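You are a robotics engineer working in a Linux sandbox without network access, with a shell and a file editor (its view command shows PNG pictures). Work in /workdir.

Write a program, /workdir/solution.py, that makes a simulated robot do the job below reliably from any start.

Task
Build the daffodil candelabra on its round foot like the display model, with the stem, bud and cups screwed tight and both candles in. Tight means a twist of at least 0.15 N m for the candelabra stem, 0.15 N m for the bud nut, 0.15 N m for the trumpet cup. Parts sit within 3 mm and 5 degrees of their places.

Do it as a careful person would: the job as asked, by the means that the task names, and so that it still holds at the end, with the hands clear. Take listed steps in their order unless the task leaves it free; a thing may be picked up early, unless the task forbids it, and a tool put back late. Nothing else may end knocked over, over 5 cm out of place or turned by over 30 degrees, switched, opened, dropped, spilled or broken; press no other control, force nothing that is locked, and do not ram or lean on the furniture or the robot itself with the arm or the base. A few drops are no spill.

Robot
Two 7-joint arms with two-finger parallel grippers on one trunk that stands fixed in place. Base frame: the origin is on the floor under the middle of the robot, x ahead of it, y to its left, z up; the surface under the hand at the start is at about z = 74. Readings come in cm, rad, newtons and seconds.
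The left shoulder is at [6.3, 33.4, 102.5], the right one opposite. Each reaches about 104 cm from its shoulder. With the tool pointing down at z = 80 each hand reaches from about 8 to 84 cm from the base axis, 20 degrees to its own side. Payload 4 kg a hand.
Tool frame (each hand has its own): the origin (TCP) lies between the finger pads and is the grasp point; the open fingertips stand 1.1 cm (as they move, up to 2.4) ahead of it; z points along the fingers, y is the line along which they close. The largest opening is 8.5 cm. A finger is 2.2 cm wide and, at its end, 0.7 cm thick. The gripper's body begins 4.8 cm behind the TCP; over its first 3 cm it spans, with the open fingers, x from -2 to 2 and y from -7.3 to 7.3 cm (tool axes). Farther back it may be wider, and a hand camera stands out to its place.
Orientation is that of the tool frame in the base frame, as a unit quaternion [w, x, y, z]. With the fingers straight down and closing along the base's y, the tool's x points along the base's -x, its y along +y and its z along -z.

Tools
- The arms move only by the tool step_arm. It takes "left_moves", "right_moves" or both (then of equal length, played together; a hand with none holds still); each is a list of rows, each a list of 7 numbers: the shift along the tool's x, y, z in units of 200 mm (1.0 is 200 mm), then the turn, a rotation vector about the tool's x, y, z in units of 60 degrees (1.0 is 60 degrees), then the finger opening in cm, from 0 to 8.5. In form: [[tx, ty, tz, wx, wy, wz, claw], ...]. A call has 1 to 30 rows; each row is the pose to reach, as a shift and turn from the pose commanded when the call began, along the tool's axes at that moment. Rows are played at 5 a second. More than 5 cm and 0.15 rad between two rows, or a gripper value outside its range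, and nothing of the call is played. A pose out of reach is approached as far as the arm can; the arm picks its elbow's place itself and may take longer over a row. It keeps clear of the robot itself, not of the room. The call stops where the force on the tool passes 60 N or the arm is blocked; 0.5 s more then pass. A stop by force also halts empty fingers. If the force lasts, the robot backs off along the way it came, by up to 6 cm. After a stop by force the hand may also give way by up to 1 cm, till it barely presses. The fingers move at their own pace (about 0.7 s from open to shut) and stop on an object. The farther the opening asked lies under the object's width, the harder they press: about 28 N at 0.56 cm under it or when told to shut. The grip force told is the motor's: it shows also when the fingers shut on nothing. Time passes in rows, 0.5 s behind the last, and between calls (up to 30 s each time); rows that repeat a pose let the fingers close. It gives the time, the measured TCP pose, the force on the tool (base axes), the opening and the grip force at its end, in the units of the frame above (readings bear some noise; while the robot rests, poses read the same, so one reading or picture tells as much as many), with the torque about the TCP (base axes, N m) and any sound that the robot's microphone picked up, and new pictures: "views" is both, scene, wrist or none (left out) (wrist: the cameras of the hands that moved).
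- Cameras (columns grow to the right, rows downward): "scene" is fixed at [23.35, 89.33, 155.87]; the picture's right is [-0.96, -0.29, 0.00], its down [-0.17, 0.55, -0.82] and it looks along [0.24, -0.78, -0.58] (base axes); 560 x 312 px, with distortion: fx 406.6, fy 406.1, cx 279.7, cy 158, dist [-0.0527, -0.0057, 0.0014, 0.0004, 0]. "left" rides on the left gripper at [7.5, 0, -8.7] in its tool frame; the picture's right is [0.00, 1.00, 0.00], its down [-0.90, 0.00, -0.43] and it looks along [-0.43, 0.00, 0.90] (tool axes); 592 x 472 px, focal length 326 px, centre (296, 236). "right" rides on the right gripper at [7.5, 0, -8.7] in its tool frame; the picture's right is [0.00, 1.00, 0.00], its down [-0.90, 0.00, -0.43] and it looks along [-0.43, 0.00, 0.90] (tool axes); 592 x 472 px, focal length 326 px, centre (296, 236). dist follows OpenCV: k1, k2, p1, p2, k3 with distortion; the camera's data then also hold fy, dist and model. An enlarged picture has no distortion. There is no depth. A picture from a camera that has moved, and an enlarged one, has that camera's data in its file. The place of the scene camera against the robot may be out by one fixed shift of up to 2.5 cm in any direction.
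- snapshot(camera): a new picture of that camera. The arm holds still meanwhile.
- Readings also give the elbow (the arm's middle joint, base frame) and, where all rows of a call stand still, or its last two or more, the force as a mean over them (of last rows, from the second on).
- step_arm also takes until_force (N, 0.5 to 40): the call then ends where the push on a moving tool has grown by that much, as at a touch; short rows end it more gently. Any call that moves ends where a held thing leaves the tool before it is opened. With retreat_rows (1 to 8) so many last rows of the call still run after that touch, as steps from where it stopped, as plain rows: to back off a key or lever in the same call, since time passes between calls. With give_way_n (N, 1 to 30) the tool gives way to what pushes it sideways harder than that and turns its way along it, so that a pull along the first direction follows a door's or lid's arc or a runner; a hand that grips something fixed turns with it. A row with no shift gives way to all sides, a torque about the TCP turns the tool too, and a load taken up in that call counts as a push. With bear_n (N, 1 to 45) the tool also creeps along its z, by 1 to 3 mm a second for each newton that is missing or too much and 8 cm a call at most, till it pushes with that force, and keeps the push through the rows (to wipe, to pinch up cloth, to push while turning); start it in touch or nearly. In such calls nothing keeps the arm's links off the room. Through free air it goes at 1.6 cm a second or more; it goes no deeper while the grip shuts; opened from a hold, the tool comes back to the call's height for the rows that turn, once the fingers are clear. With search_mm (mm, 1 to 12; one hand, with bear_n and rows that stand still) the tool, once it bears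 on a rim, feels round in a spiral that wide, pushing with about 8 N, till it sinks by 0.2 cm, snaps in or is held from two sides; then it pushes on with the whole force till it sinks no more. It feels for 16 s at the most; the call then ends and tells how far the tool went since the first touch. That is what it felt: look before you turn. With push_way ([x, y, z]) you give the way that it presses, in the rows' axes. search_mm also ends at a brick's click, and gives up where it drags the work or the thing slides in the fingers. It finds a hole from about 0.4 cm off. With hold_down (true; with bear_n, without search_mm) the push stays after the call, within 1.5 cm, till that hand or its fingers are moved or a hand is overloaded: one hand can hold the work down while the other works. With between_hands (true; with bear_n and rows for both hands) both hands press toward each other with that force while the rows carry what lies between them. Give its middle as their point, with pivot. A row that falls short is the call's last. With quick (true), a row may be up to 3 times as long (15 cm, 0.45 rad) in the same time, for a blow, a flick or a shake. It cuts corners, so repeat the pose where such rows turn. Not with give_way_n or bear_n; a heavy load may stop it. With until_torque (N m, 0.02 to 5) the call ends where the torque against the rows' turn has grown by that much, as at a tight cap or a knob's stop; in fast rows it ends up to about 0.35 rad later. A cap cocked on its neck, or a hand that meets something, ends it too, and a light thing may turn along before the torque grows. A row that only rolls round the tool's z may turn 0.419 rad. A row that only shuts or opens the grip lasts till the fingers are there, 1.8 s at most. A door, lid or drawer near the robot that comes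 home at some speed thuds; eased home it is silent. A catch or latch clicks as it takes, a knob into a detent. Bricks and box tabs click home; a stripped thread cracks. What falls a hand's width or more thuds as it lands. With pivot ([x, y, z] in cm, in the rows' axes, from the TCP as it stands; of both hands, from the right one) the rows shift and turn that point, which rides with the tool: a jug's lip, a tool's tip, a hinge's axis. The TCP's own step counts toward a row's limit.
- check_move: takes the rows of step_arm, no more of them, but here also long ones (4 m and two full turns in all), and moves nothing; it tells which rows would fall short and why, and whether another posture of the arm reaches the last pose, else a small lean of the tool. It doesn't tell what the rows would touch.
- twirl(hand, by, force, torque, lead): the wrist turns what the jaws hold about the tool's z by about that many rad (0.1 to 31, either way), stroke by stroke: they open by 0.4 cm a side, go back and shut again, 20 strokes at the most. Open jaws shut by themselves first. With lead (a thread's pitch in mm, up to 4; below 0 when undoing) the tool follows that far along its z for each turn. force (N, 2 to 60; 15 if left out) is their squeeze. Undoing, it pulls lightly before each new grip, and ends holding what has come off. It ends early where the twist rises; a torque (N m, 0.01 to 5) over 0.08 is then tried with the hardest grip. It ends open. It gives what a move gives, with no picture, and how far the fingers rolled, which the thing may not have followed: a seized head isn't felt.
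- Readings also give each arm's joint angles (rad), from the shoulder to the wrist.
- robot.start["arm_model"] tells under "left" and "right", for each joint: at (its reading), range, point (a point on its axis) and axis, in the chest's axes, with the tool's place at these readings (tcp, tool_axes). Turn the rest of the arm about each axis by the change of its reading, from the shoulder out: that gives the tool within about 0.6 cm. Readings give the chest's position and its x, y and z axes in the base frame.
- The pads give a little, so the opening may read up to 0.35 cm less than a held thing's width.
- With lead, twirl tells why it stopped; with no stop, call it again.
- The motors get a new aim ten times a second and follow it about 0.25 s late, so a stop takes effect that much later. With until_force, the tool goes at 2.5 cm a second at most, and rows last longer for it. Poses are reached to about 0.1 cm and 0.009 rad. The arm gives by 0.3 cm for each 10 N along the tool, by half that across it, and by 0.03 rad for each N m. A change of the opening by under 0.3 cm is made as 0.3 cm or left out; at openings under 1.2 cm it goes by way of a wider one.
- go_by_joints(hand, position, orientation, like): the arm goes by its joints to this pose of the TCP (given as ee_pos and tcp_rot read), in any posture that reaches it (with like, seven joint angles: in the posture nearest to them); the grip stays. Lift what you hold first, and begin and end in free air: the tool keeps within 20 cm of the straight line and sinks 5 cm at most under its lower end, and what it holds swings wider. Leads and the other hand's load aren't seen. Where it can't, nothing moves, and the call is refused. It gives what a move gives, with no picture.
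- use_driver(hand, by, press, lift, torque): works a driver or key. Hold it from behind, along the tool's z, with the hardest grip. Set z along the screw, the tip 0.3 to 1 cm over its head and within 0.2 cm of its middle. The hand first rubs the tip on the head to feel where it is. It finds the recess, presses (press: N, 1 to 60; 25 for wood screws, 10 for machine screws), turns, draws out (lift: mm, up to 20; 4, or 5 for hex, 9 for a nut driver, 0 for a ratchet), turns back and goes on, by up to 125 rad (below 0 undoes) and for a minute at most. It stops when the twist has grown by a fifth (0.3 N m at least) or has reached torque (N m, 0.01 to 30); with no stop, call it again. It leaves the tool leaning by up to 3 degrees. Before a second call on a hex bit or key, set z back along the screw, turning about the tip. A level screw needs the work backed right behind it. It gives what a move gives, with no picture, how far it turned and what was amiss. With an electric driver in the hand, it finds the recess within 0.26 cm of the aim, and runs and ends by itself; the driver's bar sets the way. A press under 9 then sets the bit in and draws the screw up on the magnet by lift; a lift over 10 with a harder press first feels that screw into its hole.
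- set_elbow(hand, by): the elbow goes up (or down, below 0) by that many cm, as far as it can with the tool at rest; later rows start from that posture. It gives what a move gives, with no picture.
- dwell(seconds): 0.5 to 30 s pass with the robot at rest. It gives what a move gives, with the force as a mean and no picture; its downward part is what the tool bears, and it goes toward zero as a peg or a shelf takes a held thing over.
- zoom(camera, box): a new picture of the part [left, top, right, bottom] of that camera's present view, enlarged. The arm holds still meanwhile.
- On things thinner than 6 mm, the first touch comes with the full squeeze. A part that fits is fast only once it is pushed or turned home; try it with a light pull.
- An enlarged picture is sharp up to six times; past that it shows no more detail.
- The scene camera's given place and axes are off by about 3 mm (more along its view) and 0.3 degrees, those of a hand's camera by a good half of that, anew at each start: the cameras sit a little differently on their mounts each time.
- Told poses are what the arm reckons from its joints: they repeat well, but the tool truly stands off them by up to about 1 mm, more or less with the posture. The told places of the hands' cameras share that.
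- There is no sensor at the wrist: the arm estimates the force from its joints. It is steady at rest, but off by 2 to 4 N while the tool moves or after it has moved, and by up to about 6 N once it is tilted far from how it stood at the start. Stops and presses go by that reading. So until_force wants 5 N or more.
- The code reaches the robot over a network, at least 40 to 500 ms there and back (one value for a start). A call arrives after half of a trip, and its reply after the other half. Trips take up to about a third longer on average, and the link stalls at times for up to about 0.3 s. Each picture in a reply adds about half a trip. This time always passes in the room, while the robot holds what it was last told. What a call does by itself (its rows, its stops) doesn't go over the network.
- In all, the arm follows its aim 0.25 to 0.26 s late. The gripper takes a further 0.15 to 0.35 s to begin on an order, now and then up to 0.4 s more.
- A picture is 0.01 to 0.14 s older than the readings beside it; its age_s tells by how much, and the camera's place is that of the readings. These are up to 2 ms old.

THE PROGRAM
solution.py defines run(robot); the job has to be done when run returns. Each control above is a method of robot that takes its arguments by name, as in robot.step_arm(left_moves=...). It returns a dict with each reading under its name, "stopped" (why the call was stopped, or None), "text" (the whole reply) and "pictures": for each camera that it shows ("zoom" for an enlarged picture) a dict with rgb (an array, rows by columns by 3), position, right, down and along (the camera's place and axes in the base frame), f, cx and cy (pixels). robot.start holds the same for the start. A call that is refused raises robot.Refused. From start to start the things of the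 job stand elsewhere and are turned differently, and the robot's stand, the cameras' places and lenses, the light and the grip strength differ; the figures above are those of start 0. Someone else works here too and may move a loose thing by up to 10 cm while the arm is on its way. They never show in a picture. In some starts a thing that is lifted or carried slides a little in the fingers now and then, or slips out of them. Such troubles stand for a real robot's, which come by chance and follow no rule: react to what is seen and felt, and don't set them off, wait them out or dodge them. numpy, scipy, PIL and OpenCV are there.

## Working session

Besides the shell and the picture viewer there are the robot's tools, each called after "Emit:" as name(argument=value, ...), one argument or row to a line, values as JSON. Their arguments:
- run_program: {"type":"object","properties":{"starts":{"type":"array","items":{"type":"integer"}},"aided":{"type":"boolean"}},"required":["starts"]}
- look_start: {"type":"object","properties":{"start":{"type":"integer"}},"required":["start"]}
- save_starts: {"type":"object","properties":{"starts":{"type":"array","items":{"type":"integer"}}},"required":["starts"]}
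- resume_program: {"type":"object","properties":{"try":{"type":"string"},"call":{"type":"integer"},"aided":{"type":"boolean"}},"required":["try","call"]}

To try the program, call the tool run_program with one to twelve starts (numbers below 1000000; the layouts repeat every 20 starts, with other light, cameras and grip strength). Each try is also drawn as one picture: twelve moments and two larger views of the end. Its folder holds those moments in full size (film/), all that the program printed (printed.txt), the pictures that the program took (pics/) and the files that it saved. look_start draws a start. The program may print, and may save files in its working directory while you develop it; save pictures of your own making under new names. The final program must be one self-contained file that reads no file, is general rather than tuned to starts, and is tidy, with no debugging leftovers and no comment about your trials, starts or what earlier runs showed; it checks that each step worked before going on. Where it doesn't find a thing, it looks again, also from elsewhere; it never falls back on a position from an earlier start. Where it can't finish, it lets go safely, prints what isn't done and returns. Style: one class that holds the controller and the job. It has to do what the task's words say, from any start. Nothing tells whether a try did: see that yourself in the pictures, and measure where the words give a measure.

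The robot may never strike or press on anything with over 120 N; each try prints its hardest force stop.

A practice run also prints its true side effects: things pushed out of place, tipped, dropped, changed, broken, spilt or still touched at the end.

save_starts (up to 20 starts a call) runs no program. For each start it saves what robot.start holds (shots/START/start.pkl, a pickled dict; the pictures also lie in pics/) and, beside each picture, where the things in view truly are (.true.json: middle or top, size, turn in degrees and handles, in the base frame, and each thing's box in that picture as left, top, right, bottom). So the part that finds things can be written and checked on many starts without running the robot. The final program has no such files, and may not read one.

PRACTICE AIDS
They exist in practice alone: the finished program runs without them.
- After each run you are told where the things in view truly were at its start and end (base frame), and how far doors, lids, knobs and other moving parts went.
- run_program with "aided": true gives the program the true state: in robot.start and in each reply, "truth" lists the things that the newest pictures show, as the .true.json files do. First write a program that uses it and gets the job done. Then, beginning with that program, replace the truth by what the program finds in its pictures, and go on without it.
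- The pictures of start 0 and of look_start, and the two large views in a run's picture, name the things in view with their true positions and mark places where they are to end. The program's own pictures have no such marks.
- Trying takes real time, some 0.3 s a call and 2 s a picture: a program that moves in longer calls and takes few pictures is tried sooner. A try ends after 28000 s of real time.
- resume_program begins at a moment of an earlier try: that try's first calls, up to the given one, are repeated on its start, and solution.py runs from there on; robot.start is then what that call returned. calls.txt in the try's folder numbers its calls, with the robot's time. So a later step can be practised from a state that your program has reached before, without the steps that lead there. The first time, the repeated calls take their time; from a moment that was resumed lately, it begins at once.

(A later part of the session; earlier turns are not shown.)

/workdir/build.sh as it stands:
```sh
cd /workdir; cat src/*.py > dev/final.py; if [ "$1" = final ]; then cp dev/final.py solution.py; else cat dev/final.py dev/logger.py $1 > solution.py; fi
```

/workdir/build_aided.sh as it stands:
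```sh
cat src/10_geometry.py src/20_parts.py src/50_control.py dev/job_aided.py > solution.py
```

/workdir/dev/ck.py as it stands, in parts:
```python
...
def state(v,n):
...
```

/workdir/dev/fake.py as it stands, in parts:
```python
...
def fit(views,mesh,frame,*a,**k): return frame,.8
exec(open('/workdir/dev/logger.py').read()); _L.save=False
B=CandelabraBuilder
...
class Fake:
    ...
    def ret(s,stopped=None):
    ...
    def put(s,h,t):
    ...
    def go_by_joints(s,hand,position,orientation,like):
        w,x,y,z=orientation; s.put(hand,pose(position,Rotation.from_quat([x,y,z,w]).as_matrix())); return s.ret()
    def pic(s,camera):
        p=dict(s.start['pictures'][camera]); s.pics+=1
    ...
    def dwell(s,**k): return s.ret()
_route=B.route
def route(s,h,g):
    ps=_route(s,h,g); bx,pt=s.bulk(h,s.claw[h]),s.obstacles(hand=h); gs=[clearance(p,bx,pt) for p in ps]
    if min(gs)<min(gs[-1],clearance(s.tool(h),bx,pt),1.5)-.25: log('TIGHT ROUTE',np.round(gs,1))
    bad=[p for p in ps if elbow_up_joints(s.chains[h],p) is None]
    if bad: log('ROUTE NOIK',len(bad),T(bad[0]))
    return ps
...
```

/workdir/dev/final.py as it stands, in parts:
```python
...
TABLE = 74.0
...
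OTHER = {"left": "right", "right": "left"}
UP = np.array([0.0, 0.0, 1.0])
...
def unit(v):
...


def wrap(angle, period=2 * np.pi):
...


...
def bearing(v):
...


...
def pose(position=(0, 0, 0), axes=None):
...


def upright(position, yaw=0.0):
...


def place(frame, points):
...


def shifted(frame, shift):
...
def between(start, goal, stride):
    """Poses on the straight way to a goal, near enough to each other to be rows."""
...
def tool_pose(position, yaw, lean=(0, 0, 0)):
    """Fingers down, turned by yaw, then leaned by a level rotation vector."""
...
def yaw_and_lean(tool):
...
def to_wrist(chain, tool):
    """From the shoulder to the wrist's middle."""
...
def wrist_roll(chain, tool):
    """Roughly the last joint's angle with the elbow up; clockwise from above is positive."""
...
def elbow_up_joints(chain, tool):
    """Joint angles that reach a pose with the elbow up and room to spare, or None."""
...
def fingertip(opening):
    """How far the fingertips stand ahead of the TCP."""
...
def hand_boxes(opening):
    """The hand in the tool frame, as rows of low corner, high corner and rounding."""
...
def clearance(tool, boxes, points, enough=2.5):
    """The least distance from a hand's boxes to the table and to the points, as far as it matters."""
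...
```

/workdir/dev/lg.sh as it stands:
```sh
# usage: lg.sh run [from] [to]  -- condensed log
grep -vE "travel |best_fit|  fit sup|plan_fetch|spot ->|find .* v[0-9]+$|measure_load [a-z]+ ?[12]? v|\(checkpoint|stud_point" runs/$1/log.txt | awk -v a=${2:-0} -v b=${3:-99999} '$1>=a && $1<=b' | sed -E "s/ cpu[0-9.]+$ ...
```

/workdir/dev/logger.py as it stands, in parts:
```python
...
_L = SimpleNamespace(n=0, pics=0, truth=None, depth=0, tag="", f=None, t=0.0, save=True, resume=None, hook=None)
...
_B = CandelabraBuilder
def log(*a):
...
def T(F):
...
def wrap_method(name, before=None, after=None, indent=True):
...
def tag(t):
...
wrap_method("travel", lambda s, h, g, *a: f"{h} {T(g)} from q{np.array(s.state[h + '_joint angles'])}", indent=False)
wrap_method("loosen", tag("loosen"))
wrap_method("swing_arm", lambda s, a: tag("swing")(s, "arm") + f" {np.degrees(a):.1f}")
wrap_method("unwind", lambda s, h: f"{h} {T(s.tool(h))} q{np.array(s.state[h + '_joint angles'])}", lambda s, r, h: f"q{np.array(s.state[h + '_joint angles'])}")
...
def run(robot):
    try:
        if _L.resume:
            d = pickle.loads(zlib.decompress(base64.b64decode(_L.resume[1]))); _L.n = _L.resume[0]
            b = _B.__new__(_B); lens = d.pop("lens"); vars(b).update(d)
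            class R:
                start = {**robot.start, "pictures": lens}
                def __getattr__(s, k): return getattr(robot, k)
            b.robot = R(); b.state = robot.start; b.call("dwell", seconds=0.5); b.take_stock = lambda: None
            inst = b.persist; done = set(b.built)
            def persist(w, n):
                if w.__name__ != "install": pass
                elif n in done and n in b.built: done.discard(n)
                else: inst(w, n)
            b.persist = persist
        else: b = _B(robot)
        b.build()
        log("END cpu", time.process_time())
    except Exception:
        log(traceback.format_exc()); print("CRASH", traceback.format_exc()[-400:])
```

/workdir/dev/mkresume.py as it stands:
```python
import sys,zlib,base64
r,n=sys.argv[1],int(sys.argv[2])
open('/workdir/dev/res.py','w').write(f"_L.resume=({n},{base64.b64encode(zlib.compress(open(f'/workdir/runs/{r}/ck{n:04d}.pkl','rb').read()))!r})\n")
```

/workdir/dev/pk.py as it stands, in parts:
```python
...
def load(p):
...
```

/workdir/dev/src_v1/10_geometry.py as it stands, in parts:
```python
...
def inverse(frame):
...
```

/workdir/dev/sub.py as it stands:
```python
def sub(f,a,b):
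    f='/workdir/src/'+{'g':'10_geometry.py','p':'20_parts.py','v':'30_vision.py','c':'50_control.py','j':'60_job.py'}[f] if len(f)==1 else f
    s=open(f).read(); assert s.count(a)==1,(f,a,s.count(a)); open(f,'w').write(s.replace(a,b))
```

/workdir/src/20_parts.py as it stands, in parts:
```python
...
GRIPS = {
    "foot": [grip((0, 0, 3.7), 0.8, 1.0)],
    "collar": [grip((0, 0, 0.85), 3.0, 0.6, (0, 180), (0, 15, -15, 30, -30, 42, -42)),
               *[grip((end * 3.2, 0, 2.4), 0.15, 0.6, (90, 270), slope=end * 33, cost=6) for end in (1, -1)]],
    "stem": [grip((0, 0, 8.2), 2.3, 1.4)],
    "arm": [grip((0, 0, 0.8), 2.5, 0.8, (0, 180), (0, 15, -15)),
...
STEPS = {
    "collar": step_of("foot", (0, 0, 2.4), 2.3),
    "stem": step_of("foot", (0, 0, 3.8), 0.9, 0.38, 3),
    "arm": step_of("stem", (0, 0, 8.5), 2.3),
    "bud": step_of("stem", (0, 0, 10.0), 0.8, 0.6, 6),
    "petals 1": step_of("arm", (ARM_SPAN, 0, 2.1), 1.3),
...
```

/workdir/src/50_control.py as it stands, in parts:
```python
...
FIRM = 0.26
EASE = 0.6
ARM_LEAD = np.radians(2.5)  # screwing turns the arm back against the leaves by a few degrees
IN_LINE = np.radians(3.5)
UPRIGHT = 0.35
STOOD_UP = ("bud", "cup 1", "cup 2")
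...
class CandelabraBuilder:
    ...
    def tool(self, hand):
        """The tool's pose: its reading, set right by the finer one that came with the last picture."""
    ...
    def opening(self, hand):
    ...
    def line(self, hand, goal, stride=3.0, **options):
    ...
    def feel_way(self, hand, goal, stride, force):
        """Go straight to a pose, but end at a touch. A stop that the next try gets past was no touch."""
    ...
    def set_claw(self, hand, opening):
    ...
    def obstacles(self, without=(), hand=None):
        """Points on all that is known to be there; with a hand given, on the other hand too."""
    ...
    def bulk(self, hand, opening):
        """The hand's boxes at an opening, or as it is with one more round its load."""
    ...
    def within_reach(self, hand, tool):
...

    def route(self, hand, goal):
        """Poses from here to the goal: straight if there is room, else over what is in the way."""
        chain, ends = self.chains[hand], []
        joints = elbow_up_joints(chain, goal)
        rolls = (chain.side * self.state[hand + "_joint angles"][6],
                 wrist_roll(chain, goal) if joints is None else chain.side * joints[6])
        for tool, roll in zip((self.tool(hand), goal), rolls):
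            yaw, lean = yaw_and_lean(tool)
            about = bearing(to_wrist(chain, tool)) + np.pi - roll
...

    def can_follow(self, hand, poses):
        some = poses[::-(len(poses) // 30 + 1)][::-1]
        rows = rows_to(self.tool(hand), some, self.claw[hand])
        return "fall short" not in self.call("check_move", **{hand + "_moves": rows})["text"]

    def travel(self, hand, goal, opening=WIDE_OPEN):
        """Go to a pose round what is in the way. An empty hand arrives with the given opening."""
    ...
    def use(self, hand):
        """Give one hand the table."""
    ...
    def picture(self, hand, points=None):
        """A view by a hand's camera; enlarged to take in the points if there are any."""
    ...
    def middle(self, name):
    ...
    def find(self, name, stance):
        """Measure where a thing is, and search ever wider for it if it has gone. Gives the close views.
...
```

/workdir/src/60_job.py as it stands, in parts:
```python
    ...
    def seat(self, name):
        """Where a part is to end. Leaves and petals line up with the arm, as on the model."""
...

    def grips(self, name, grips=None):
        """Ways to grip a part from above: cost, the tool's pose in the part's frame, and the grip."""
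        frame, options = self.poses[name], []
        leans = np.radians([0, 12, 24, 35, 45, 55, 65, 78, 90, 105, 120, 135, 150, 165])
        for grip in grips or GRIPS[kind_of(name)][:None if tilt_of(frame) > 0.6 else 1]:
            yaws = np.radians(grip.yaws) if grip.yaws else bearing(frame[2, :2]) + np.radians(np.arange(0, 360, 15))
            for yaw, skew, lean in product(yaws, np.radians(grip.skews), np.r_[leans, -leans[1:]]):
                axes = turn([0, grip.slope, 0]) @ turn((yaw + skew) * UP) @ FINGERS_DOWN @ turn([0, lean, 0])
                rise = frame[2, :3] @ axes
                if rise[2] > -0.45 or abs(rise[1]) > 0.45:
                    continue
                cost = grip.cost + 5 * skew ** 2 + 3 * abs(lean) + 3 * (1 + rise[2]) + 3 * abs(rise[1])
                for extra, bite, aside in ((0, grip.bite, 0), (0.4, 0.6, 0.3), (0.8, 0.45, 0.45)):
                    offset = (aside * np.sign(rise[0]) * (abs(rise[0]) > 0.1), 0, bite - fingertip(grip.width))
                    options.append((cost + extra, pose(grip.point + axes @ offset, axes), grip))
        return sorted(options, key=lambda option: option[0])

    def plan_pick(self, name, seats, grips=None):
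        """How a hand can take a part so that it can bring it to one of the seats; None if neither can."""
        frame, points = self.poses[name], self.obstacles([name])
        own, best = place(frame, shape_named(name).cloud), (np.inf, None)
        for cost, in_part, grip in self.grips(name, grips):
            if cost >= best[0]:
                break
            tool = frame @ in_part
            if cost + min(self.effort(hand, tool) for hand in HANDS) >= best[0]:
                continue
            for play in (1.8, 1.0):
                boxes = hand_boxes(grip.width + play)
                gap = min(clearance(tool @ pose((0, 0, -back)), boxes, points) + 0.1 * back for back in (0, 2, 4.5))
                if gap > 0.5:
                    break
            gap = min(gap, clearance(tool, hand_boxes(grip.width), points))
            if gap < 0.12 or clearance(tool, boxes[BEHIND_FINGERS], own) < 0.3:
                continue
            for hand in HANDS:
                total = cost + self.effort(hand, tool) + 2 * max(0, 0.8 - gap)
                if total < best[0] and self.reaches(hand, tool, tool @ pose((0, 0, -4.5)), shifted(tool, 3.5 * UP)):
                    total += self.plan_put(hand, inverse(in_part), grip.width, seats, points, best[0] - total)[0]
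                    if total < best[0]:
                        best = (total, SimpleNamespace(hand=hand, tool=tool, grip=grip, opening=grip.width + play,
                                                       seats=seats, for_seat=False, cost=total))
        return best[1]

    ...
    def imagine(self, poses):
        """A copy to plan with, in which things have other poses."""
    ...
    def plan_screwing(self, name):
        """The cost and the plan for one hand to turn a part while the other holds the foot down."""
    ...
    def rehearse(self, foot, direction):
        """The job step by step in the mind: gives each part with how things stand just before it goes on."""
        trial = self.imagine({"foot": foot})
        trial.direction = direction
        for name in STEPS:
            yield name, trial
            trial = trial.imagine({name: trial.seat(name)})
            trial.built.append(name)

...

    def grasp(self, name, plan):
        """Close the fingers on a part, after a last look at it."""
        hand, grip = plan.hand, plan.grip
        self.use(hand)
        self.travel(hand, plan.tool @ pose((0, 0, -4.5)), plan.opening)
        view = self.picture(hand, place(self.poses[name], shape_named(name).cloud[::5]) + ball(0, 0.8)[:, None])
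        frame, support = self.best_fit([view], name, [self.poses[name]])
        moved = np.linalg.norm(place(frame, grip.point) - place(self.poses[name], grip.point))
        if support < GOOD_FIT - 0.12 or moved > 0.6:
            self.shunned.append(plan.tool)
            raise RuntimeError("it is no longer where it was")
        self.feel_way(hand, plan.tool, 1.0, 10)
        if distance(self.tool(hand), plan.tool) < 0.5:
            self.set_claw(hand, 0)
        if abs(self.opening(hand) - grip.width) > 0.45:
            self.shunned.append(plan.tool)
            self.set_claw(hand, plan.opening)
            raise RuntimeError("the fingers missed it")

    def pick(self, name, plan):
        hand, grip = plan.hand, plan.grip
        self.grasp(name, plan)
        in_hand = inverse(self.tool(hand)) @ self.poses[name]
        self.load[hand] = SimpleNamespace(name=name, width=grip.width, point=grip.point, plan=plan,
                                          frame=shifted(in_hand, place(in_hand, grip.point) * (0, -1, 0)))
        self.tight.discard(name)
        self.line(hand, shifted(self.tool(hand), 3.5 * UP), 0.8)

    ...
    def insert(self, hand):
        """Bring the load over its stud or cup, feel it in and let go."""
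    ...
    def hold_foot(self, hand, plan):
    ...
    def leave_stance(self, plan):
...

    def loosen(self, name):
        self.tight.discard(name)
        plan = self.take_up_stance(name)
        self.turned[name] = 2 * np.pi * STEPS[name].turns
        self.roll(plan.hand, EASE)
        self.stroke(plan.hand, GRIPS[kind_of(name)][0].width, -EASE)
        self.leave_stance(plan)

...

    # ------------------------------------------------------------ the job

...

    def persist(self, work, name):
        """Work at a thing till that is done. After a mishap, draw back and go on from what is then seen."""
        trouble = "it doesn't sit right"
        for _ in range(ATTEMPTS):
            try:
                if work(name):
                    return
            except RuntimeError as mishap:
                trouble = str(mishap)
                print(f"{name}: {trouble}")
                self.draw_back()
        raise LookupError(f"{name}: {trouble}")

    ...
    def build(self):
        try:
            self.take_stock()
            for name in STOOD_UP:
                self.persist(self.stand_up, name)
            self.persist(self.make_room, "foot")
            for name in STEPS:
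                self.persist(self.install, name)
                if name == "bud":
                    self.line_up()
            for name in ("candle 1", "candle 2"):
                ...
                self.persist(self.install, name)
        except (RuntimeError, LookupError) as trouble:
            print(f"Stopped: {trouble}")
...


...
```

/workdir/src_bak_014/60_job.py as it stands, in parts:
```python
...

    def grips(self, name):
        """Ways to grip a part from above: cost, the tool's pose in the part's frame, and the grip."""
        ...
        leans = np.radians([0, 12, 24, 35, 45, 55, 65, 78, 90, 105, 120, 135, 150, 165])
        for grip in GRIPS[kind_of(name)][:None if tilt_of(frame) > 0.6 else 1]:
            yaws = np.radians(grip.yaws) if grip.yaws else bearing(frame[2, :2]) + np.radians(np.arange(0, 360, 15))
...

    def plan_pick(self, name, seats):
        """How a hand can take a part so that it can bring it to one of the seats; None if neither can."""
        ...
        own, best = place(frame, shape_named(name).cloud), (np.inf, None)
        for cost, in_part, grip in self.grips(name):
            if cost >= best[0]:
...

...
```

```bash
cd /workdir && python dev/mkresume.py 014_start9 506 && cat >> dev/res.py <<'E'
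def line_up(self):
    skew = wrap(bearing(self.poses["arm"][:3, 0]) - bearing(self.poses["collar"][:3, 0]), np.pi)
    for rep in range(2):
        opts = []
        for cup in ("cup 1", "cup 2"):
            opts.append(self.imagine({cup: shifted(self.seat(cup), -3.2 * UP), "arm": pose((0, 0, 0)),
                                      "arm 1": shifted(self.poses["arm"], 0 * UP) if False else pose((0, 0, 0))}).plan_screwing(cup) + (cup,))
        _, plan, cup = min(opts, key=lambda o: o[0])
        point = place(self.poses["arm"], (STEPS[cup].at[0], 0, 1.8)) + (fingertip(2.2) - 0.7) * UP
        start = pose(point, (plan.start @ upright((0, 0, 0), plan.sweep / 2))[:3, :3])
        self.use(plan.hand)
        self.travel(plan.hand, shifted(start, 4.5 * UP), 4.0)
        self.feel_way(plan.hand, start, 1.0, 10)
        self.hold_foot(OTHER[plan.hand], plan)
        self.set_claw(plan.hand, 0)
        before = self.poses["arm"]; in_arm = inverse(before) @ self.tool(plan.hand)
        log("gripped", self.opening(plan.hand), self.state[plan.hand + "_force"], self.state[plan.hand + "_torque"])
        for k in range(1, 5):
            self.line(plan.hand, before @ upright((0, 0, 0), -skew * k / 4) @ in_arm, 0.15)
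            log("swung", k, self.state[plan.hand + "_force"], self.state[plan.hand + "_torque"])
            _L.tag = "swing"; self.picture(plan.hand)
        self.set_claw(plan.hand, 4.0)
        log("open", self.state[plan.hand + "_force"], self.state[plan.hand + "_torque"])
        self.poses["arm"] = before @ upright((0, 0, 0), -skew)
        self.leave_stance(plan)
        self.find("foot", lambda: (self.active, self.middle("arm"), 7, None))
        skew = np.radians(6)
    raise LookupError("test over")
_B.line_up = line_up
E
bash build.sh dev/res.py
```

```text
(no output)
```

Emit:
resume_program(
  try="014_start9",
  call=506,
  aided=true,
)

```text
start 9: the program ran to its end; ended at 962 s after 80 calls; force stops 0; side effects: none; picture: runs/017_start9/film.png
truly, at the start (base frame, cm): candelabra foot middle [33.3, -1.8, 76.3], turned 102.0 degrees; leaf collar middle [48.4, -2.5, 76.1], turned 36.0 degrees; candelabra arm middle [44.2, 26.1, 78.6], turned -70.0 degrees; petal ring middle [31.8, -17.7, 77.0], turned -86.0 degrees; lilac candle middle [51.5, -19.3, 79.8], turned -71.0 degrees; petal ring middle [32.4, -27.2, 77.0], turned -86.0 degrees; lilac candle middle [53.6, -25.6, 79.8], turned -71.0 degrees; candelabra stem middle [32.7, 29.9, 80.8], turned -70.0 degrees; bud nut middle [58.1, -10.4, 75.2], turned 166.0 degrees; trumpet cup middle [40.7, -17.1, 77.3], turned -86.0 degrees; trumpet cup middle [60.3, -20.0, 75.9], turned 91.0 degrees; finished display model middle [69.6, 10.7, 92.1], turned -67.0 degrees; display riser middle [69.6, 10.7, 76.5], turned -67.0 degrees; parts board middle [40.0, 24.6, 76.4], turned -70.0 degrees; candle block middle [52.5, -22.5, 75.3], turned -71.0 degrees; parts board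 middle [36.7, -24.4, 75.5], turned -86.0 degrees
truly, at the end (base frame, cm): candelabra foot middle [33.1, -4.8, 76.3], turned 87.0 degrees; leaf collar middle [33.2, -4.8, 78.5], turned -47.0 degrees; candelabra arm middle [33.2, -4.7, 87.1], turned -53.0 degrees; petal ring middle [31.8, -17.7, 77.0], turned -86.0 degrees; lilac candle middle [51.5, -19.3, 79.8], turned -71.0 degrees; petal ring middle [32.4, -27.2, 77.0], turned -86.0 degrees; lilac candle middle [53.6, -25.6, 79.8], turned -71.0 degrees; candelabra stem middle [33.1, -4.8, 83.2], turned -131.0 degrees; bud nut middle [33.1, -4.8, 89.8], turned -150.0 degrees; trumpet cup middle [40.7, -17.1, 77.3], turned -86.0 degrees; trumpet cup middle [60.3, -20.0, 75.9], turned 91.0 degrees; candle block middle [52.5, -22.5, 75.3], turned -71.0 degrees; parts board middle [39.9, 24.6, 76.4], turned -70.0 degrees
Stopped: test over
Not done: petals 1, cup 1, petals 2, cup 2, candle 1, candle 2
```

```bash
cd /workdir && python dev/yaws.py runs/017_start9; W=150 bash dev/lg.sh 017_start9 | grep -E "gripped|swung|open|leaves|hold_foot"
```

```text
v001_find_foot         854.5 foot   87 collar/foot -134 stem/foot  136 arm/stem   77 bud/stem  -19 skew  -13
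v005_swing             880.3 foot   87 collar/foot -134 stem/foot  139 arm/stem   77 bud/stem  -19 skew  -10
v006_swing             881.9 foot   87 collar/foot -134 stem/foot  142 arm/stem   78 bud/stem  -19 skew   -6
v007_swing             883.5 foot   87 collar/foot -134 stem/foot  144 arm/stem   78 bud/stem  -18 skew   -4
v008_swing             885.0 foot   87 collar/foot -134 stem/foot  147 arm/stem   78 bud/stem  -18 skew   -1
v014_swing             928.5 foot   87 collar/foot -134 stem/foot  145 arm/stem   78 bud/stem  -19 skew   -3
v016_swing             931.4 foot   87 collar/foot -134 stem/foot  142 arm/stem   78 bud/stem  -19 skew   -6
 856.9 #519 follow_leaves -> collar y-47 t0.0 arm y-60 t0.0 true arm1] y-60.0 t0 collar5] y-47.0 t0
 867.1 #522 hold_foot left [36.31 -1.01 76.86] y50 l62 | right [ 37.25 -11.61 89.74] y-65 l0 sweep 150
 877.5 #526 hold_foot -> [ 0.06 -0.08 0.02]
 879.0 #527 gripped 2.16 [2.7, -1.9, 2.3] [-0.19, 0.01, -0.01]
 880.3 #528 swung 1 [-0.4, -4.0, 0.8] [0.08, -0.07, 0.12]
 881.9 #530 swung 2 [0.3, -3.3, -1.0] [-0.1, 0.05, 0.34]
 883.5 #532 swung 3 [-0.6, -1.7, 0.1] [0.04, 0.05, 0.26]
 885.0 #534 swung 4 [-1.9, 2.2, -0.4] [-0.16, 0.11, 0.16]
 886.9 #536 open [0.7, 0.6, 1.0] [-0.1, 0.06, 0.25]
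 903.5 #551 follow_leaves -> collar y-47 t0.0 arm y-47 t0.0 true arm1] y-47.0 t0 collar5] y-47.0 t0
 913.6 #554 hold_foot left [36.32 -0.99 76.87] y50 l62 | right [ 38.65 -10.56 89.74] y-65 l0 sweep 150
 924.6 #558 hold_foot -> [ 0.06 0.02 -0.03]
 926.1 #559 gripped 2.21 [0.8, -0.2, 1.4] [0.26, 0.11, -0.02]
 927.2 #560 swung 1 [1.3, 1.1, 0.0] [-0.02, 0.0, 0.08]
 928.5 #562 swung 2 [2.4, 1.0, -0.4] [-0.05, -0.03, 0.07]
 929.9 #564 swung 3 [3.1, 2.3, 0.3] [-0.1, 0.07, 0.0]
 931.4 #566 swung 4 [3.3, 3.1, 0.4] [0.06, 0.01, -0.13]
 933.0 #568 open [-0.3, 0.6, -1.0] [0.0, -0.12, 0.01]
 950.1 #583 follow_leaves -> collar y-47 t0.0 arm y-53 t0.0 true arm1] y-53.0 t0 collar5] y-47.0 t0
```

```bash
cd /workdir && python - <<'E'
import sys; sys.path.insert(0,'dev')
from sub import sub
s=open('src/60_job.py').read()
a=s.index('    def loosen('); b=s.index('    # ------------------------------------------------------------ the job')
s=s[:a]+s[b:]
a=s.index('    def line_up('); b=s.index('    def persist(')
s=s[:a]+'''    def put_on(self, *names):
        """Install parts in turn; those that are on already are checked and tightened anew."""
        for name in names:
            self.built = [part for part in self.built if part != name]
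            self.tight.discard(name)
            self.persist(self.install, name)

    def skew(self):
        """How far the arm is turned against the leaves, in the way that undoes the stem."""
        return wrap(bearing(self.poses["arm"][:3, 0]) - bearing(self.poses["collar"][:3, 0]), np.pi)

'''+s[b:]
a=s.index('            for name in STEPS:\n                self.persist(self.install'); b=s.index('        except (RuntimeError, LookupError) as trouble')
s=s[:a]+'''            self.put_on("collar", "stem", "arm", "bud")
            clamped = self.skew()
            self.put_on("petals 1", "cup 1", "petals 2", "cup 2")
            if self.skew() > clamped + SLACK:
                self.put_on("bud")
            self.put_on("candle 1", "candle 2", "candle 1")
'''+s[b:]
open('src/60_job.py','w').write(s)
sub('c','EASE = 0.6\n','')
sub('c','IN_LINE = np.radians(3.5)\n','SLACK = np.radians(3.5)  # an arm that is pushed back by more has loosened the stem\n')
sub('j','def grips(self, name, grips=None):','def grips(self, name):')
sub('j','for grip in grips or GRIPS[','for grip in GRIPS[')
sub('j','def plan_pick(self, name, seats, grips=None):','def plan_pick(self, name, seats):')
sub('j','in self.grips(name, grips):','in self.grips(name):')
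sub('j','''    def grasp(self, name, plan):
        """Close the fingers on a part, after a last look at it."""
''','''    def pick(self, name, plan):
        """Take a part, after a last look at it, and lift it."""
''')
sub('j','''
    def pick(self, name, plan):
        hand, grip = plan.hand, plan.grip
        self.grasp(name, plan)
''','')
sub('dev/logger.py','''wrap_method("loosen", tag("loosen"))
wrap_method("swing_arm", lambda s, a: tag("swing")(s, "arm") + f" {np.degrees(a):.1f}")''','''wrap_method("skew", None, lambda s, r: f"{np.degrees(r):.1f}")''')
sub('dev/logger.py','''            inst = b.persist; done = set(b.built)
            def persist(w, n):
                if w.__name__ != "install": pass
                elif n in done and n in b.built: done.discard(n)
                else: inst(w, n)
            b.persist = persist''','''            inst = b.persist; done = set(b.built); put = b.put_on
            b.persist = lambda w, n: inst(w, n) if w.__name__ == "install" else None
            def put_on(*ns):
                for n in ns:
                    if n in done: done.discard(n)
                    else: put(n)
            b.put_on = put_on''')
E
grep -n "def pick" -A26 src/60_job.py; bash build.sh; export OMP_NUM_THREADS=1; (python dev/fake.py 7 8 12 13 15 > /tmp/d1.txt 2>&1 &  python dev/fake.py 16 18 19 10 1 > /tmp/d2.txt 2>&1; wait); cat /tmp/d1.txt /tmp/d2.txt
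```

```text
267:    def pick(self, name, plan):
268-        """Take a part, after a last look at it, and lift it."""
269-        hand, grip = plan.hand, plan.grip
270-        self.use(hand)
271-        self.travel(hand, plan.tool @ pose((0, 0, -4.5)), plan.opening)
272-        view = self.picture(hand, place(self.poses[name], shape_named(name).cloud[::5]) + ball(0, 0.8)[:, None])
273-        frame, support = self.best_fit([view], name, [self.poses[name]])
274-        moved = np.linalg.norm(place(frame, grip.point) - place(self.poses[name], grip.point))
275-        if support < GOOD_FIT - 0.12 or moved > 0.6:
276-            self.shunned.append(plan.tool)
277-            raise RuntimeError("it is no longer where it was")
278-        self.feel_way(hand, plan.tool, 1.0, 10)
279-        if distance(self.tool(hand), plan.tool) < 0.5:
280-            self.set_claw(hand, 0)
281-        if abs(self.opening(hand) - grip.width) > 0.45:
282-            self.shunned.append(plan.tool)
283-            self.set_claw(hand, plan.opening)
284-            raise RuntimeError("the fingers missed it")
285-        in_hand = inverse(self.tool(hand)) @ self.poses[name]
286-        self.load[hand] = SimpleNamespace(name=name, width=grip.width, point=grip.point, plan=plan,
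287-                                          frame=shifted(in_hand, place(in_hand, grip.point) * (0, -1, 0)))
288-        self.tight.discard(name)
289-        self.line(hand, shifted(self.tool(hand), 3.5 * UP), 0.8)
290-
291-    def choose_seat(self, hand, seats):
292-        load = self.load[hand]
293-        seat = self.plan_put(hand, load.frame, load.width, seats, self.obstacles())[1]
The candelabra is built.
7 sim 797.6 cpu 37 calls 726 pics 150 noik 0 dir 165
   5.9 #3   ROUTE NOIK 1 [ 45.66 -29.45 106.69] y-8 l0
 407.2 #352   ROUTE NOIK 1 [ 37.88 -15.92 113.  ] y130 l0
The candelabra is built.
8 sim 768.7 cpu 48 calls 697 pics 146 noik 0 dir 0.0
  74.3 #80    TIGHT ROUTE [2.5 2.5 2.5 2.5 2.5 2.5 2.5 2.5 2.5 2.5 2.5 2.5 2.1 1.9 1.9 1.9 1.9 1.8 1.4 1.1 0.9 1.4]
 160.0 #142   TIGHT ROUTE [0.9 1.1 1.4 1.8 1.9 1.9 1.9 1.9 2.1 2.5 2.5 2.5 2.5 2.5 2.5 2.5 2.5 2.5 2.5 2.5 2.5 2.5]
 360.9 #309   TIGHT ROUTE [1.5 1.5 1.6 1.6 1.3 1.5 2.3 1.5 1.1 2.5 2.5 2.5 2.5 2.5 2.5 2.5 2.5 2.5 2.5 2.5 2.5 2.5 2.5 2.5 2.5 2.5 2.5 2.5 2.5 2.5 2.5 2.5]
 436.2 #403    TIGHT ROUTE [2.5 2.5 2.5 2.5 2.5 2.5 2.5 2.5 2.5 2.5 2.5 2.5 2.5 2.5 2.5 2.5 2.5 2.5 2.5 2.5 2.5 2.5 2.5 2.5 2.5 2.5 2.5 2.5 2.5 2.5 2.5 2.5 2.5 2.5 1.2 0.
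 436.2 #403    ROUTE NOIK 27 [ 50.  -44.  120.6] y163 l0
 517.6 #450   TIGHT ROUTE [1.5 1.5 1.6 1.  0.8 1.3 2.5 2.5 2.5 2.5 2.5 2.5 2.5 2.5 2.5 2.5 2.5 2.5 2.5 2.5 2.5 2.5 2.5 2.5 2.5 2.5 2.5 2.5 2.5 2.5 2.5 2.5]
 722.5 #648   ROUTE NOIK 6 [ 54.   -11.56 113.  ] y-89 l14
cup 1: the left hand's way is blocked
The candelabra is built.
12 sim 808.1 cpu 53 calls 757 pics 154 noik 0 dir 0.0
 471.7 #438    travel RAISED RuntimeError("the left hand's way is blocked")
 471.7 #438   find RAISED RuntimeError("the left hand's way is blocked")
 471.7 #438  insert RAISED RuntimeError("the left hand's way is blocked")
The candelabra is built.
13 sim 807.1 cpu 32 calls 745 pics 150 noik 0 dir 30
The candelabra is built.
15 sim 844.3 cpu 74 calls 773 pics 158 noik 0 dir 45
  25.2 #22   ROUTE NOIK 3 [ 55.28  -2.6  109.12] y-140 l5
The candelabra is built.
16 sim 795.6 cpu 33 calls 726 pics 150 noik 0 dir 135
   5.9 #3   ROUTE NOIK 1 [ 43.62 -32.65 103.86] y-8 l0
  99.3 #103   ROUTE NOIK 3 [ 58.18  -7.75 113.  ] y-56 l0
The candelabra is built.
18 sim 795.4 cpu 36 calls 728 pics 150 noik 0 dir 30
 795.6 #0   ROUTE NOIK 1 [ 45.94  29.77 108.12] y7 l0
  12.9 #9   ROUTE NOIK 2 [ 61.85 -16.54  81.53] y179 l26
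  19.1 #15   ROUTE NOIK 8 [ 64.06 -14.07  83.56] y175 l38
 754.6 #679   ROUTE NOIK 4 [ 64.92  12.04 106.36] y164 l0
 759.4 #685   ROUTE NOIK 1 [64.67 -2.97 90.95] y162 l0
 765.2 #691    ROUTE NOIK 6 [72.22  1.36 94.97] y162 l10
The candelabra is built.
19 sim 775.9 cpu 38 calls 721 pics 150 noik 0 dir 0.0
  20.5 #15   ROUTE NOIK 4 [56.3  -1.72 84.99] y-174 l29
  31.4 #22   ROUTE NOIK 2 [50.01  3.5  81.51] y169 l30
 588.1 #542    ROUTE NOIK 6 [71.76  7.13 87.  ] y171 l2
The candelabra is built.
10 sim 843.0 cpu 53 calls 782 pics 158 noik 0 dir 0.0
   5.9 #3   ROUTE NOIK 4 [ 65.39 -18.03 108.69] y-123 l0
  26.4 #22   ROUTE NOIK 4 [ 59.44  -9.45 109.12] y-140 l5
  44.6 #38   ROUTE NOIK 7 [60.47 -3.17 83.59] y94 l31
  55.9 #45   ROUTE NOIK 5 [58.81  1.97 81.11] y158 l36
 303.9 #282    TIGHT ROUTE [0.7 0.6 0.7 1.2 2.3 2.5 2.5 2.5 2.5 2.5 2.5 2.5 2.5 2.5 2.5 2.5 2.5 2.5]
 489.8 #443   ROUTE NOIK 3 [62.97  1.98 96.99] y-162 l0
 494.2 #449   ROUTE NOIK 3 [68.53 -5.85 94.31] y-162 l1
 500.8 #455    ROUTE NOIK 5 [68.78 -2.38 89.61] y-162 l2
The candelabra is built.
1 sim 801.8 cpu 33 calls 738 pics 150 noik 0 dir 150
```

```bash
cd /workdir && grep -B6 -A6 "ROUTE NOIK 27" /tmp/fk8/log.txt | cut -c1-330; echo ....; grep -B12 -A14 "travel RAISED" /tmp/fk12/log.txt | cut -c1-200
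```

```text
 431.8 #400  screw cup 1 v229
 431.8 #400   travel left [50.95 14.09 97.76] y-123 l0 from q[0.26 0.43 0.   1.49 0.   1.22 0.1 ]
 436.2 #403   step left {'until_force': 10} [50.95 14.09 93.25] y-123 l0 F [0.0, 0.0, 0.0] tz 0.0 w 4.9   
 436.2 #403   hold_foot right [58.94  9.82 77.01] y-90 l56 | left [50.95 14.09 93.26] y-123 l0 sweep 150
 436.2 #403    travel right [58.94  5.82 81.01] y-90 l56 from q[-0.25  0.34  0.    1.18  0.    1.62 -0.05]
 436.2 #403    TIGHT ROUTE [2.5 2.5 2.5 2.5 2.5 2.5 2.5 2.5 2.5 2.5 2.5 2.5 2.5 2.5 2.5 2.5 2.5 2.5 2.5 2.5 2.5 2.5 2.5 2.5 2.5 2.5 2.5 2.5 2.5 2.5 2.5 2.5 2.5 2.5 1.2 0.8 0.8 1.6 1.5 1.5 1.5]
 436.2 #403    ROUTE NOIK 27 [ 50.  -44.  120.6] y163 l0
 449.6 #408    step right {'bear_n': 25, 'hold_down': True, 'push_way': [-0.8290375725550424, 5.693097764727443e-16, 0.5591929034707462]} [58.94  9.82 77.01] y-90 l56 F [0, 0, 25] tz 0.0 w 5.0   
 449.6 #408   hold_foot -> [ 0. -0.  0.] cpu0.4
 453.8 #412    fit sup 0.80 moved [0. 0. 0.]
 453.8 #412   centre_on -> [0. 0. 0.]  cpu0.0
 459.8 #416   stroke -> 150 twist 0.30 gentle False cpu0.0
 465.8 #420   stroke -> 150 twist 0.30 gentle False cpu0.0
....
 460.9 #426   unwind -> q[-0.25  0.33  0.    1.18  0.    1.62 -0.05] cpu0.0
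 460.9 #426   travel left [37.42 13.97 84.28] y174 l0 from q[-0.25  0.34  0.    1.18 -0.    1.62 -0.05]
 463.8 #429   travel left [36.02  1.05 84.28] y174 l0 from q[ 0.54  0.44  0.    2.06 -0.    0.64 -0.43]
 465.3 #432  plan_fetch -> cup 1 left [38.49  7.13 78.12] y-146 l12 for_seat True cost 1.6 cpu0.7
 465.3 #432  pick cup 1 v372
 465.3 #432   travel left [37.66  6.66 82.51] y-146 l12 from q[ 0.81  0.56  0.    1.83 -0.    0.75 -0.71]
 467.4 #435   best_fit -> cup 1 sup 0.80 of 1 cpu0.0
 469.1 #436   step left {'until_force': 10} [38.49  7.13 78.12] y-146 l12 F [0.0, 0.0, 0.0] tz 0.0 w 5.1   
 471.7 #438  pick -> w 3.3 grip 0.0 cpu0.1
 471.7 #438  insert cup 1 v373
 471.7 #438   find foot v373
 471.7 #438    travel left [38.51  0.23 97.53] y146 l0 from q[ 0.82  0.56  0.    2.    0.4   0.57 -1.75]
 471.7 #438    travel RAISED RuntimeError("the left hand's way is blocked")
 471.7 #438   find RAISED RuntimeError("the left hand's way is blocked")
 471.7 #438  insert RAISED RuntimeError("the left hand's way is blocked")
 471.7 #438  draw_back 
 473.4 #439  height_on_seat cup 1 v373 (checkpoint 439)
 473.4 #439  height_on_seat -> None [38.77  7.24 81.02] y10 t0.9  cpu0.0
 473.4 #439  insert cup 1 v373
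 473.4 #439   find foot v373
 473.4 #439    travel left [37.38  2.3  97.53] y126 l0 from q[ 0.82  0.49  0.    1.97  0.34  0.66 -1.68]
 476.7 #443    travel left [47.88  9.97 97.53] y126 l0 from q[ 0.77  0.37  0.    1.63 -0.    1.14  0.17]
 478.4 #447     best_fit -> collar sup 0.80 of 6 cpu0.0
 478.4 #447    follow_leaves -> collar 2] y0 t0.0 arm y-178 t0.0 true arm collar cpu0.0
 478.4 #447   travel left [43.65  4.69 97.01] y126 l12 from q[ 0.5   0.46  0.    1.49 -0.    1.19  0.44]
 479.7 #449   measure_load cup 1 v377
 479.7 #450    fit sup 0.80 moved [0. 0. 0.]
```

```bash
cd /workdir && python - <<'E'
import sys; sys.path.insert(0,'dev')
from sub import sub
s=open('src/50_control.py').read()
a=s.index('    def route(self'); b=s.index('    def can_follow(')
s=s[:a]+'''    def ways_out(self, tool):
        """Shifts that may take a hand out from under something: none, back along itself, away from the foot."""
        away = unit((tool[:3, 3] - self.poses.get("foot", tool)[:3, 3]) * (1, 1, 0))
        return [np.zeros(3), -8 * tool[:3, 2], 6 * away, -16 * tool[:3, 2]]

    def candidate_routes(self, hand, goal):
        """Lists of poses from here to the goal, the most direct first. The wrist never rolls past its ends."""
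        chain, tools, ends = self.chains[hand], (self.tool(hand), goal), []
        joints = elbow_up_joints(chain, goal)
        rolls = (chain.side * self.state[hand + "_joint angles"][6],
                 wrist_roll(chain, goal) if joints is None else chain.side * joints[6])
        for tool, roll in zip(tools, rolls):
            yaw, lean = yaw_and_lean(tool)
            about = bearing(to_wrist(chain, tool)) + np.pi - roll
            ends.append(np.r_[tool[:3, 3], about + wrap(yaw - about), lean])
        stride = 3.0 if self.load[hand] else 4.2
        for shifts in sorted(product(*map(self.ways_out, tools)), key=lambda pair: np.linalg.norm(pair, axis=1).sum()):
            out, back = (end + np.r_[shift, 0, 0, 0, 0] for end, shift in zip(ends, shifts))
            heights = [height for height in max(out[2], back[2]) + np.array([0, 3, 6, 10, 14, 19, 25, 32])
                       if height < TABLE + 46]
            for over in [[]] + [[np.r_[end[:2], height, end[3:]] for end in (out, back)] for height in heights]:
                corners, stations = [ends[0], out, *over, back, ends[1]], []
                for a, b in zip(corners, corners[1:]):
                    angle = abs(b[3] - a[3]) + np.linalg.norm(b[4:] - a[4:])
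                    count = int(np.ceil(max(np.linalg.norm(b[:3] - a[:3]) / stride, angle / 0.135)))
                    stations += list(np.linspace(a, b, count + 1)[1:])
                yield [tools[0], *[self.within_reach(hand, tool_pose(station[:3], station[3], station[4:]))
                                   for station in stations[:-1]], goal]

    def route(self, hand, goal):
        """Poses from here to the goal: straight if there is room, else round what is in the way."""
        boxes, points = self.bulk(hand, self.claw[hand]), self.obstacles(hand=hand)
        ends = [(tool[:2, 3], clearance(tool, boxes, points)) for tool in (self.tool(hand), goal)]
        best = (-np.inf, None)
        for poses in self.candidate_routes(hand, goal):
            halves = [pose((a[:3, 3] + b[:3, 3]) / 2, b[:3, :3]) for a, b in zip(poses, poses[1:])]
            spare = np.inf
            for tool in halves[::-1] + poses[1:]:
                wanted = min(2.0, *[gap + 0.3 * np.linalg.norm(tool[:2, 3] - end) - 0.2 for end, gap in ends])
                spare = min(spare, clearance(tool, boxes, points) - wanted)
                if spare <= best[0] + 0.1:
                    break
            if spare > best[0] + 0.1:
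                best = (spare, poses)
            if best[0] > -0.15:
                break
        else:
            if min(clearance(tool, boxes, points) for tool in best[1]) < min(0, ends[0][1], ends[1][1]) - 0.1:
                self.shunned.append(goal)
                raise RuntimeError(f"the {hand} hand's way is blocked")
        return [step for a, b in zip(best[1], best[1][1:]) for step in between(a, b, 4.8)]

'''+s[b:]
open('src/50_control.py','w').write(s)
sub('j','''            gap = min(gap, clearance(tool, hand_boxes(grip.width), points))
''','''            gap = min(gap, *[clearance(shifted(tool, lift * UP), hand_boxes(grip.width), points) for lift in (0, 3.5)])
''')
sub('dev/fake.py','''        w,x,y,z=orientation; s.put(hand,pose(position,Rotation.from_quat([x,y,z,w]).as_matrix())); return s.ret()''','''        w,x,y,z=orientation; s.put(hand,pose(position,Rotation.from_quat([x,y,z,w]).as_matrix())); return s.ret()
    def set_elbow(s,**k): return s.ret()''')
sub('dev/fake.py','''_route=B.route''','''HOME_JOINTS=(-.25,.33,0,1.2,0,1.6,0)
_route=B.route''')
sub('dev/fake.py','''    if bad: log('ROUTE NOIK',len(bad),T(bad[0]))''','''    if len(bad)>8: log('ROUTE NOIK',len(bad),T(bad[0]))''')
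sub('dev/fake.py','''log('TIGHT ROUTE',np.round(gs,1))''','''log('TIGHT ROUTE',np.round([g for g in gs if g<2.4],1))''')
E
bash build.sh; export OMP_NUM_THREADS=1; (python dev/fake.py 0 2 3 4 5 6 7 8 12 13 > /tmp/d1.txt 2>&1 &  python dev/fake.py 15 16 18 19 10 1 9 11 14 17 > /tmp/d2.txt 2>&1; wait); cat /tmp/d1.txt /tmp/d2.txt | grep -v "is built"
```

```text
Still running in the background as job /tmp/bash_jobs.1000/95c1f7c91e3e (pid 7130).
```

```bash
cat /tmp/bash_jobs.1000/95c1f7c91e3e/stdout /tmp/bash_jobs.1000/95c1f7c91e3e/stderr; grep -c "is built" /tmp/d1.txt /tmp/d2.txt
```

```text
0 sim 792.2 cpu 39 calls 720 pics 150 noik 0 dir 150
2 sim 775.2 cpu 34 calls 704 pics 150 noik 0 dir 0.0
3 sim 835.7 cpu 54 calls 751 pics 154 noik 0 dir 15
4 sim 803.0 cpu 37 calls 720 pics 150 noik 0 dir 135
bud: there is no way to grip it
bud: there is no way to grip it
bud: there is no way to grip it
bud: there is no way to grip it
bud: there is no way to grip it
bud: there is no way to grip it
bud: there is no way to grip it
bud: there is no way to grip it
bud: there is no way to grip it
bud: there is no way to grip it
bud: there is no way to grip it
bud: there is no way to grip it
bud: there is no way to grip it
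bud: there is no way to grip it
Stopped: bud: there is no way to grip it
Not done: collar, stem, arm, bud, petals 1, cup 1, petals 2, cup 2, candle 1, candle 2
5 sim 81.4 cpu 167 calls 116 pics 28 noik 0 dir None
  77.1 #114 persist RAISED LookupError('bud: there is no way to grip it')
6 sim 827.2 cpu 64 calls 730 pics 154 noik 0 dir 135
7 sim 796.8 cpu 36 calls 712 pics 150 noik 0 dir 165
8 sim 763.2 cpu 53 calls 684 pics 146 noik 0 dir 0.0
  74.3 #79    TIGHT ROUTE [2.1 1.9 1.9 1.9 1.9 1.8 1.4 1.1 0.9 1.4]
 160.0 #141   TIGHT ROUTE [0.9 1.1 1.4 1.8 1.9 1.9 1.9 1.9 2.1]
 360.9 #305   TIGHT ROUTE [1.5 1.6 1.6 1.5 1.3 1.9 2.2 1.1]
 435.1 #397    TIGHT ROUTE [1.5 0.6 0.9 1.6 1.6 1.5 1.5]
 513.6 #443   TIGHT ROUTE [1.5 1.6 1.6 1.  0.5 1.7]
12 sim 809.8 cpu 63 calls 744 pics 154 noik 0 dir 0.0
13 sim 806.9 cpu 36 calls 730 pics 150 noik 0 dir 30
15 sim 843.2 cpu 72 calls 756 pics 158 noik 0 dir 45
16 sim 794.0 cpu 32 calls 716 pics 150 noik 0 dir 135
18 sim 794.0 cpu 42 calls 719 pics 150 noik 0 dir 30
19 sim 774.9 cpu 37 calls 714 pics 150 noik 0 dir 0.0
10 sim 841.8 cpu 45 calls 768 pics 158 noik 0 dir 0.0
1 sim 801.0 cpu 28 calls 720 pics 150 noik 0 dir 150
9 sim 827.0 cpu 51 calls 748 pics 154 noik 1 dir 150
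  21.6 #18   NO IK right [55.43 -8.   78.12] y180 l30
  57.9 #43   ROUTE NOIK 9 [ 51.61   5.2  101.36] y120 l24
11 sim 785.6 cpu 34 calls 712 pics 150 noik 0 dir 30
14 sim 791.2 cpu 53 calls 728 pics 154 noik 0 dir 0.0
  44.2 #36   ROUTE NOIK 11 [60.3  -1.94 83.72] y64 l29
17 sim 804.2 cpu 50 calls 724 pics 154 noik 0 dir 0.0
/tmp/d1.txt:9
/tmp/d2.txt:10
```

```bash
cd /workdir && cat dev/ck.py | head -60; cat dev/top.py | head -40; W=200 bash dev/lg.sh 014_start5 0 130 | head -30; grep plan_fetch runs/014_start5/log.txt | head -5
```

```text
exec(open('/workdir/dev/vis.py').read())
def restore(path,n):
    b=builder(n); d=pickle.load(open(path,'rb')); d.pop('lens'); vars(b).update(d); return b
def P(F):
    if F is None: return "None"
    return f"{F[:3,3]} y{np.degrees(bearing(F[:3,0])):.0f} t{np.degrees(tilt_of(F)):.1f}"
def T(F):
    y, l = yaw_and_lean(F); return f"{F[:3,3]} y{np.degrees(y):.0f} l{np.degrees(np.linalg.norm(l)):.0f}"
def VR(p):
    """a logged view, as the program had it"""
    d=pk.load(p); cover=[(hand_mesh(d.opening),d.tool)]
    if d.load: cover.append((shape_named(d.load[0]).mesh,d.tool@d.load[1]))
    v=view_of(d.rgb,d.f,d.centre,d.frame,cover,d.tint); v.d=d; return v
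def state(v,n):
    b=builder(n); b.poses={k:x.copy() for k,x in v.d.poses.items()}; b.built=list(v.d.built)
    if v.d.load: b.load[v.d.hand]=SimpleNamespace(name=v.d.load[0],frame=v.d.load[1],width=v.d.opening,point=GRIPS[kind_of(v.d.load[0])][0].point)
    return b
def drawfit(v,items,cover=(),scale=1):
    im=cv2.resize(v.rgb,None,fx=scale,fy=scale,interpolation=cv2.INTER_CUBIC)
    for mesh,frame in items:
        p,n=outline(v,mesh,frame); s=uncovered(v,p,cover); p,n=p[s],n[s]
        if not len(p): continue
        px=project(v,p); o,st=edges_across(v,px,n,4); tol=max(1.2,.03*v.f/np.linalg.norm(frame[:3,3]-v.frame[:3,3])); q=np.max(st*np.exp(-.5*(o/tol)**2),1)
        for u,k in zip((px+.5)*scale-.5,q): cv2.circle(im,(int(round(u[0]*4)),int(round(u[1]*4))),6,(0,0,255) if k>.4 else (255,0,0),-1,cv2.LINE_AA,2)
    return im
def truth(v,name,F):
    k=kind_of(name); c=place(F,(0,0,HC[k])); ts=[t for t in v.d.truth if NAMES.get(t['name'])==k]
    return min(ts,key=lambda t:np.linalg.norm(c-t['centre'])) if ts else None
def top(b,extra=(),s=7):
    im=np.full((int(80*s),int(130*s),3),255,np.uint8)
    px=lambda p:(int((65-p[1])*s),int((95-p[0])*s))
    if b.table_area is not None: cv2.polylines(im,[np.array([px(p) for p in b.table_area[:,0]])],True,(200,200,200))
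    for k,F in sorted(b.poses.items(),key=lambda i:i[0] in STEPS):
        if k in b.mislaid: continue
        for p in place(F,shape_named(k).cloud):
            h=min(1,(p[2]-74)/12); cv2.circle(im,px(p),1,(int(255*h),120 if k in STEPS else 200,int(255*(1-h))),-1)
        cv2.putText(im,k,px(F[:3,3]),0,.45,(0,0,0))
    for pts in extra:
        for p in pts: cv2.circle(im,px(p),1,(0,0,0),-1)
    return im
 0.0 #0 take_stock v1
 3.2 #4 calibrate -> right [ 0.13 -0.1 0. ]
 6.2 #9 calibrate -> left [-0.01 -0.15 0.38]
 15.4 #19 take_stock -> mislaid set() ['stem board', 'petal board']
 15.4 #19 persist =========== stand_up bud
 54.5 #27 match -> bud [ 50.4 -22.22 75.14] y-80 t84.5 ERR[-0.06 0.03 0.04] true [48.4, -22.6, 75.3] y-76.0 t86
 54.5 #27 pick bud v12
 73.1 #31 step right {'until_force': 10} [ 48.71 -23.01 77.27] y-172 l16 F [0.3, 2.3, 1.3] tz 0.09 w 3.64 
 76.2 #33 pick -> w 2.6 grip 29.8
 76.2 #33 set_down bud v13
 80.6 #36 measure_load -> [56. 17.69 77.27] y-99 t87.9 inhand [-0.44 -0.02 2.11] ERR[0.03 0.13 0.15] true [53.9, 17.9, 77.2] y-95.0 t88
 85.6 #39 step right {'until_force': 6} [54.36 17.53 77.44] y-173 l15 F [-1.1, 0.9, 3.4] tz 0.04 w 2.6 
 85.6 #39 release [55.99 18.04 75.2 ] y-90 t85.0 off [-0.01 0.04 0.06]
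 96.3 #48 match -> bud [55.97 18.23 75.23] y-90 t84.5 ERR[-0.02 0.14 0.13] true [53.9, 18.1, 75.3] y-79.0 t84
 96.3 #48 pick bud v16
 106.1 #52 step right {'until_force': 10} [52.55 18.13 76.8 ] y180 l60 F [-0.6, 2.0, 1.9] tz -0.1 w 4.44 
 109.3 #54 pick -> w 2.6 grip 29.1
 109.3 #54 set_down bud v17
 115.9 #57 measure_load -> [56. 17.99 75.95] y94 t2.6 inhand [-0.39 -0. 1.9 ] ERR[-0.09 0.07 0.15] true [56.0, 17.9, 77.9] y153.0 t1
 120.9 #60 step right {'until_force': 6} [54.92 18.04 77.79] y0 l22 F [-0.4, 1.4, 1.5] tz 0.07 w 2.6 stopped in row 10 (right hand): the force on the tool changed by as much as was asked; the commande
 122.8 #61 step right {'until_force': 6} [54.89 18.01 77.8 ] y0 l22 F [-0.2, 1.6, 2.0] tz 0.02 w 2.6 stopped in row 4 (right hand): the force on the tool changed by as much as was asked; the commanded
 122.8 #61 release [55.95 18.02 74.19] y95 t0.4 off [-0.05 0.02 0.19]
 125.8 #63 persist =========== stand_up cup 1
 125.8 #63 persist =========== stand_up cup 2
 125.8 #63 persist =========== make_room foot
  15.4 #19   plan_fetch -> bud right [ 48.35 -23.1   77.29] y9 l25 for_seat False cost 10.4 cpu0.9
  54.5 #27  plan_fetch -> bud right [ 48.74 -23.02  77.24] y-173 l16 for_seat False cost 9.0 cpu10.1
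  88.3 #41   plan_fetch -> bud right [52.54 18.   76.65] y180 l61 for_seat False cost 7.0 cpu1.5
  96.3 #48  plan_fetch -> bud right [52.52 18.24 76.76] y180 l61 for_seat False cost 6.8 cpu1.7
 140.2 #72   plan_fetch -> collar left [37.33 50.37 76.71] y-136 l1 for_seat True cost 4.6 cpu0.8
```

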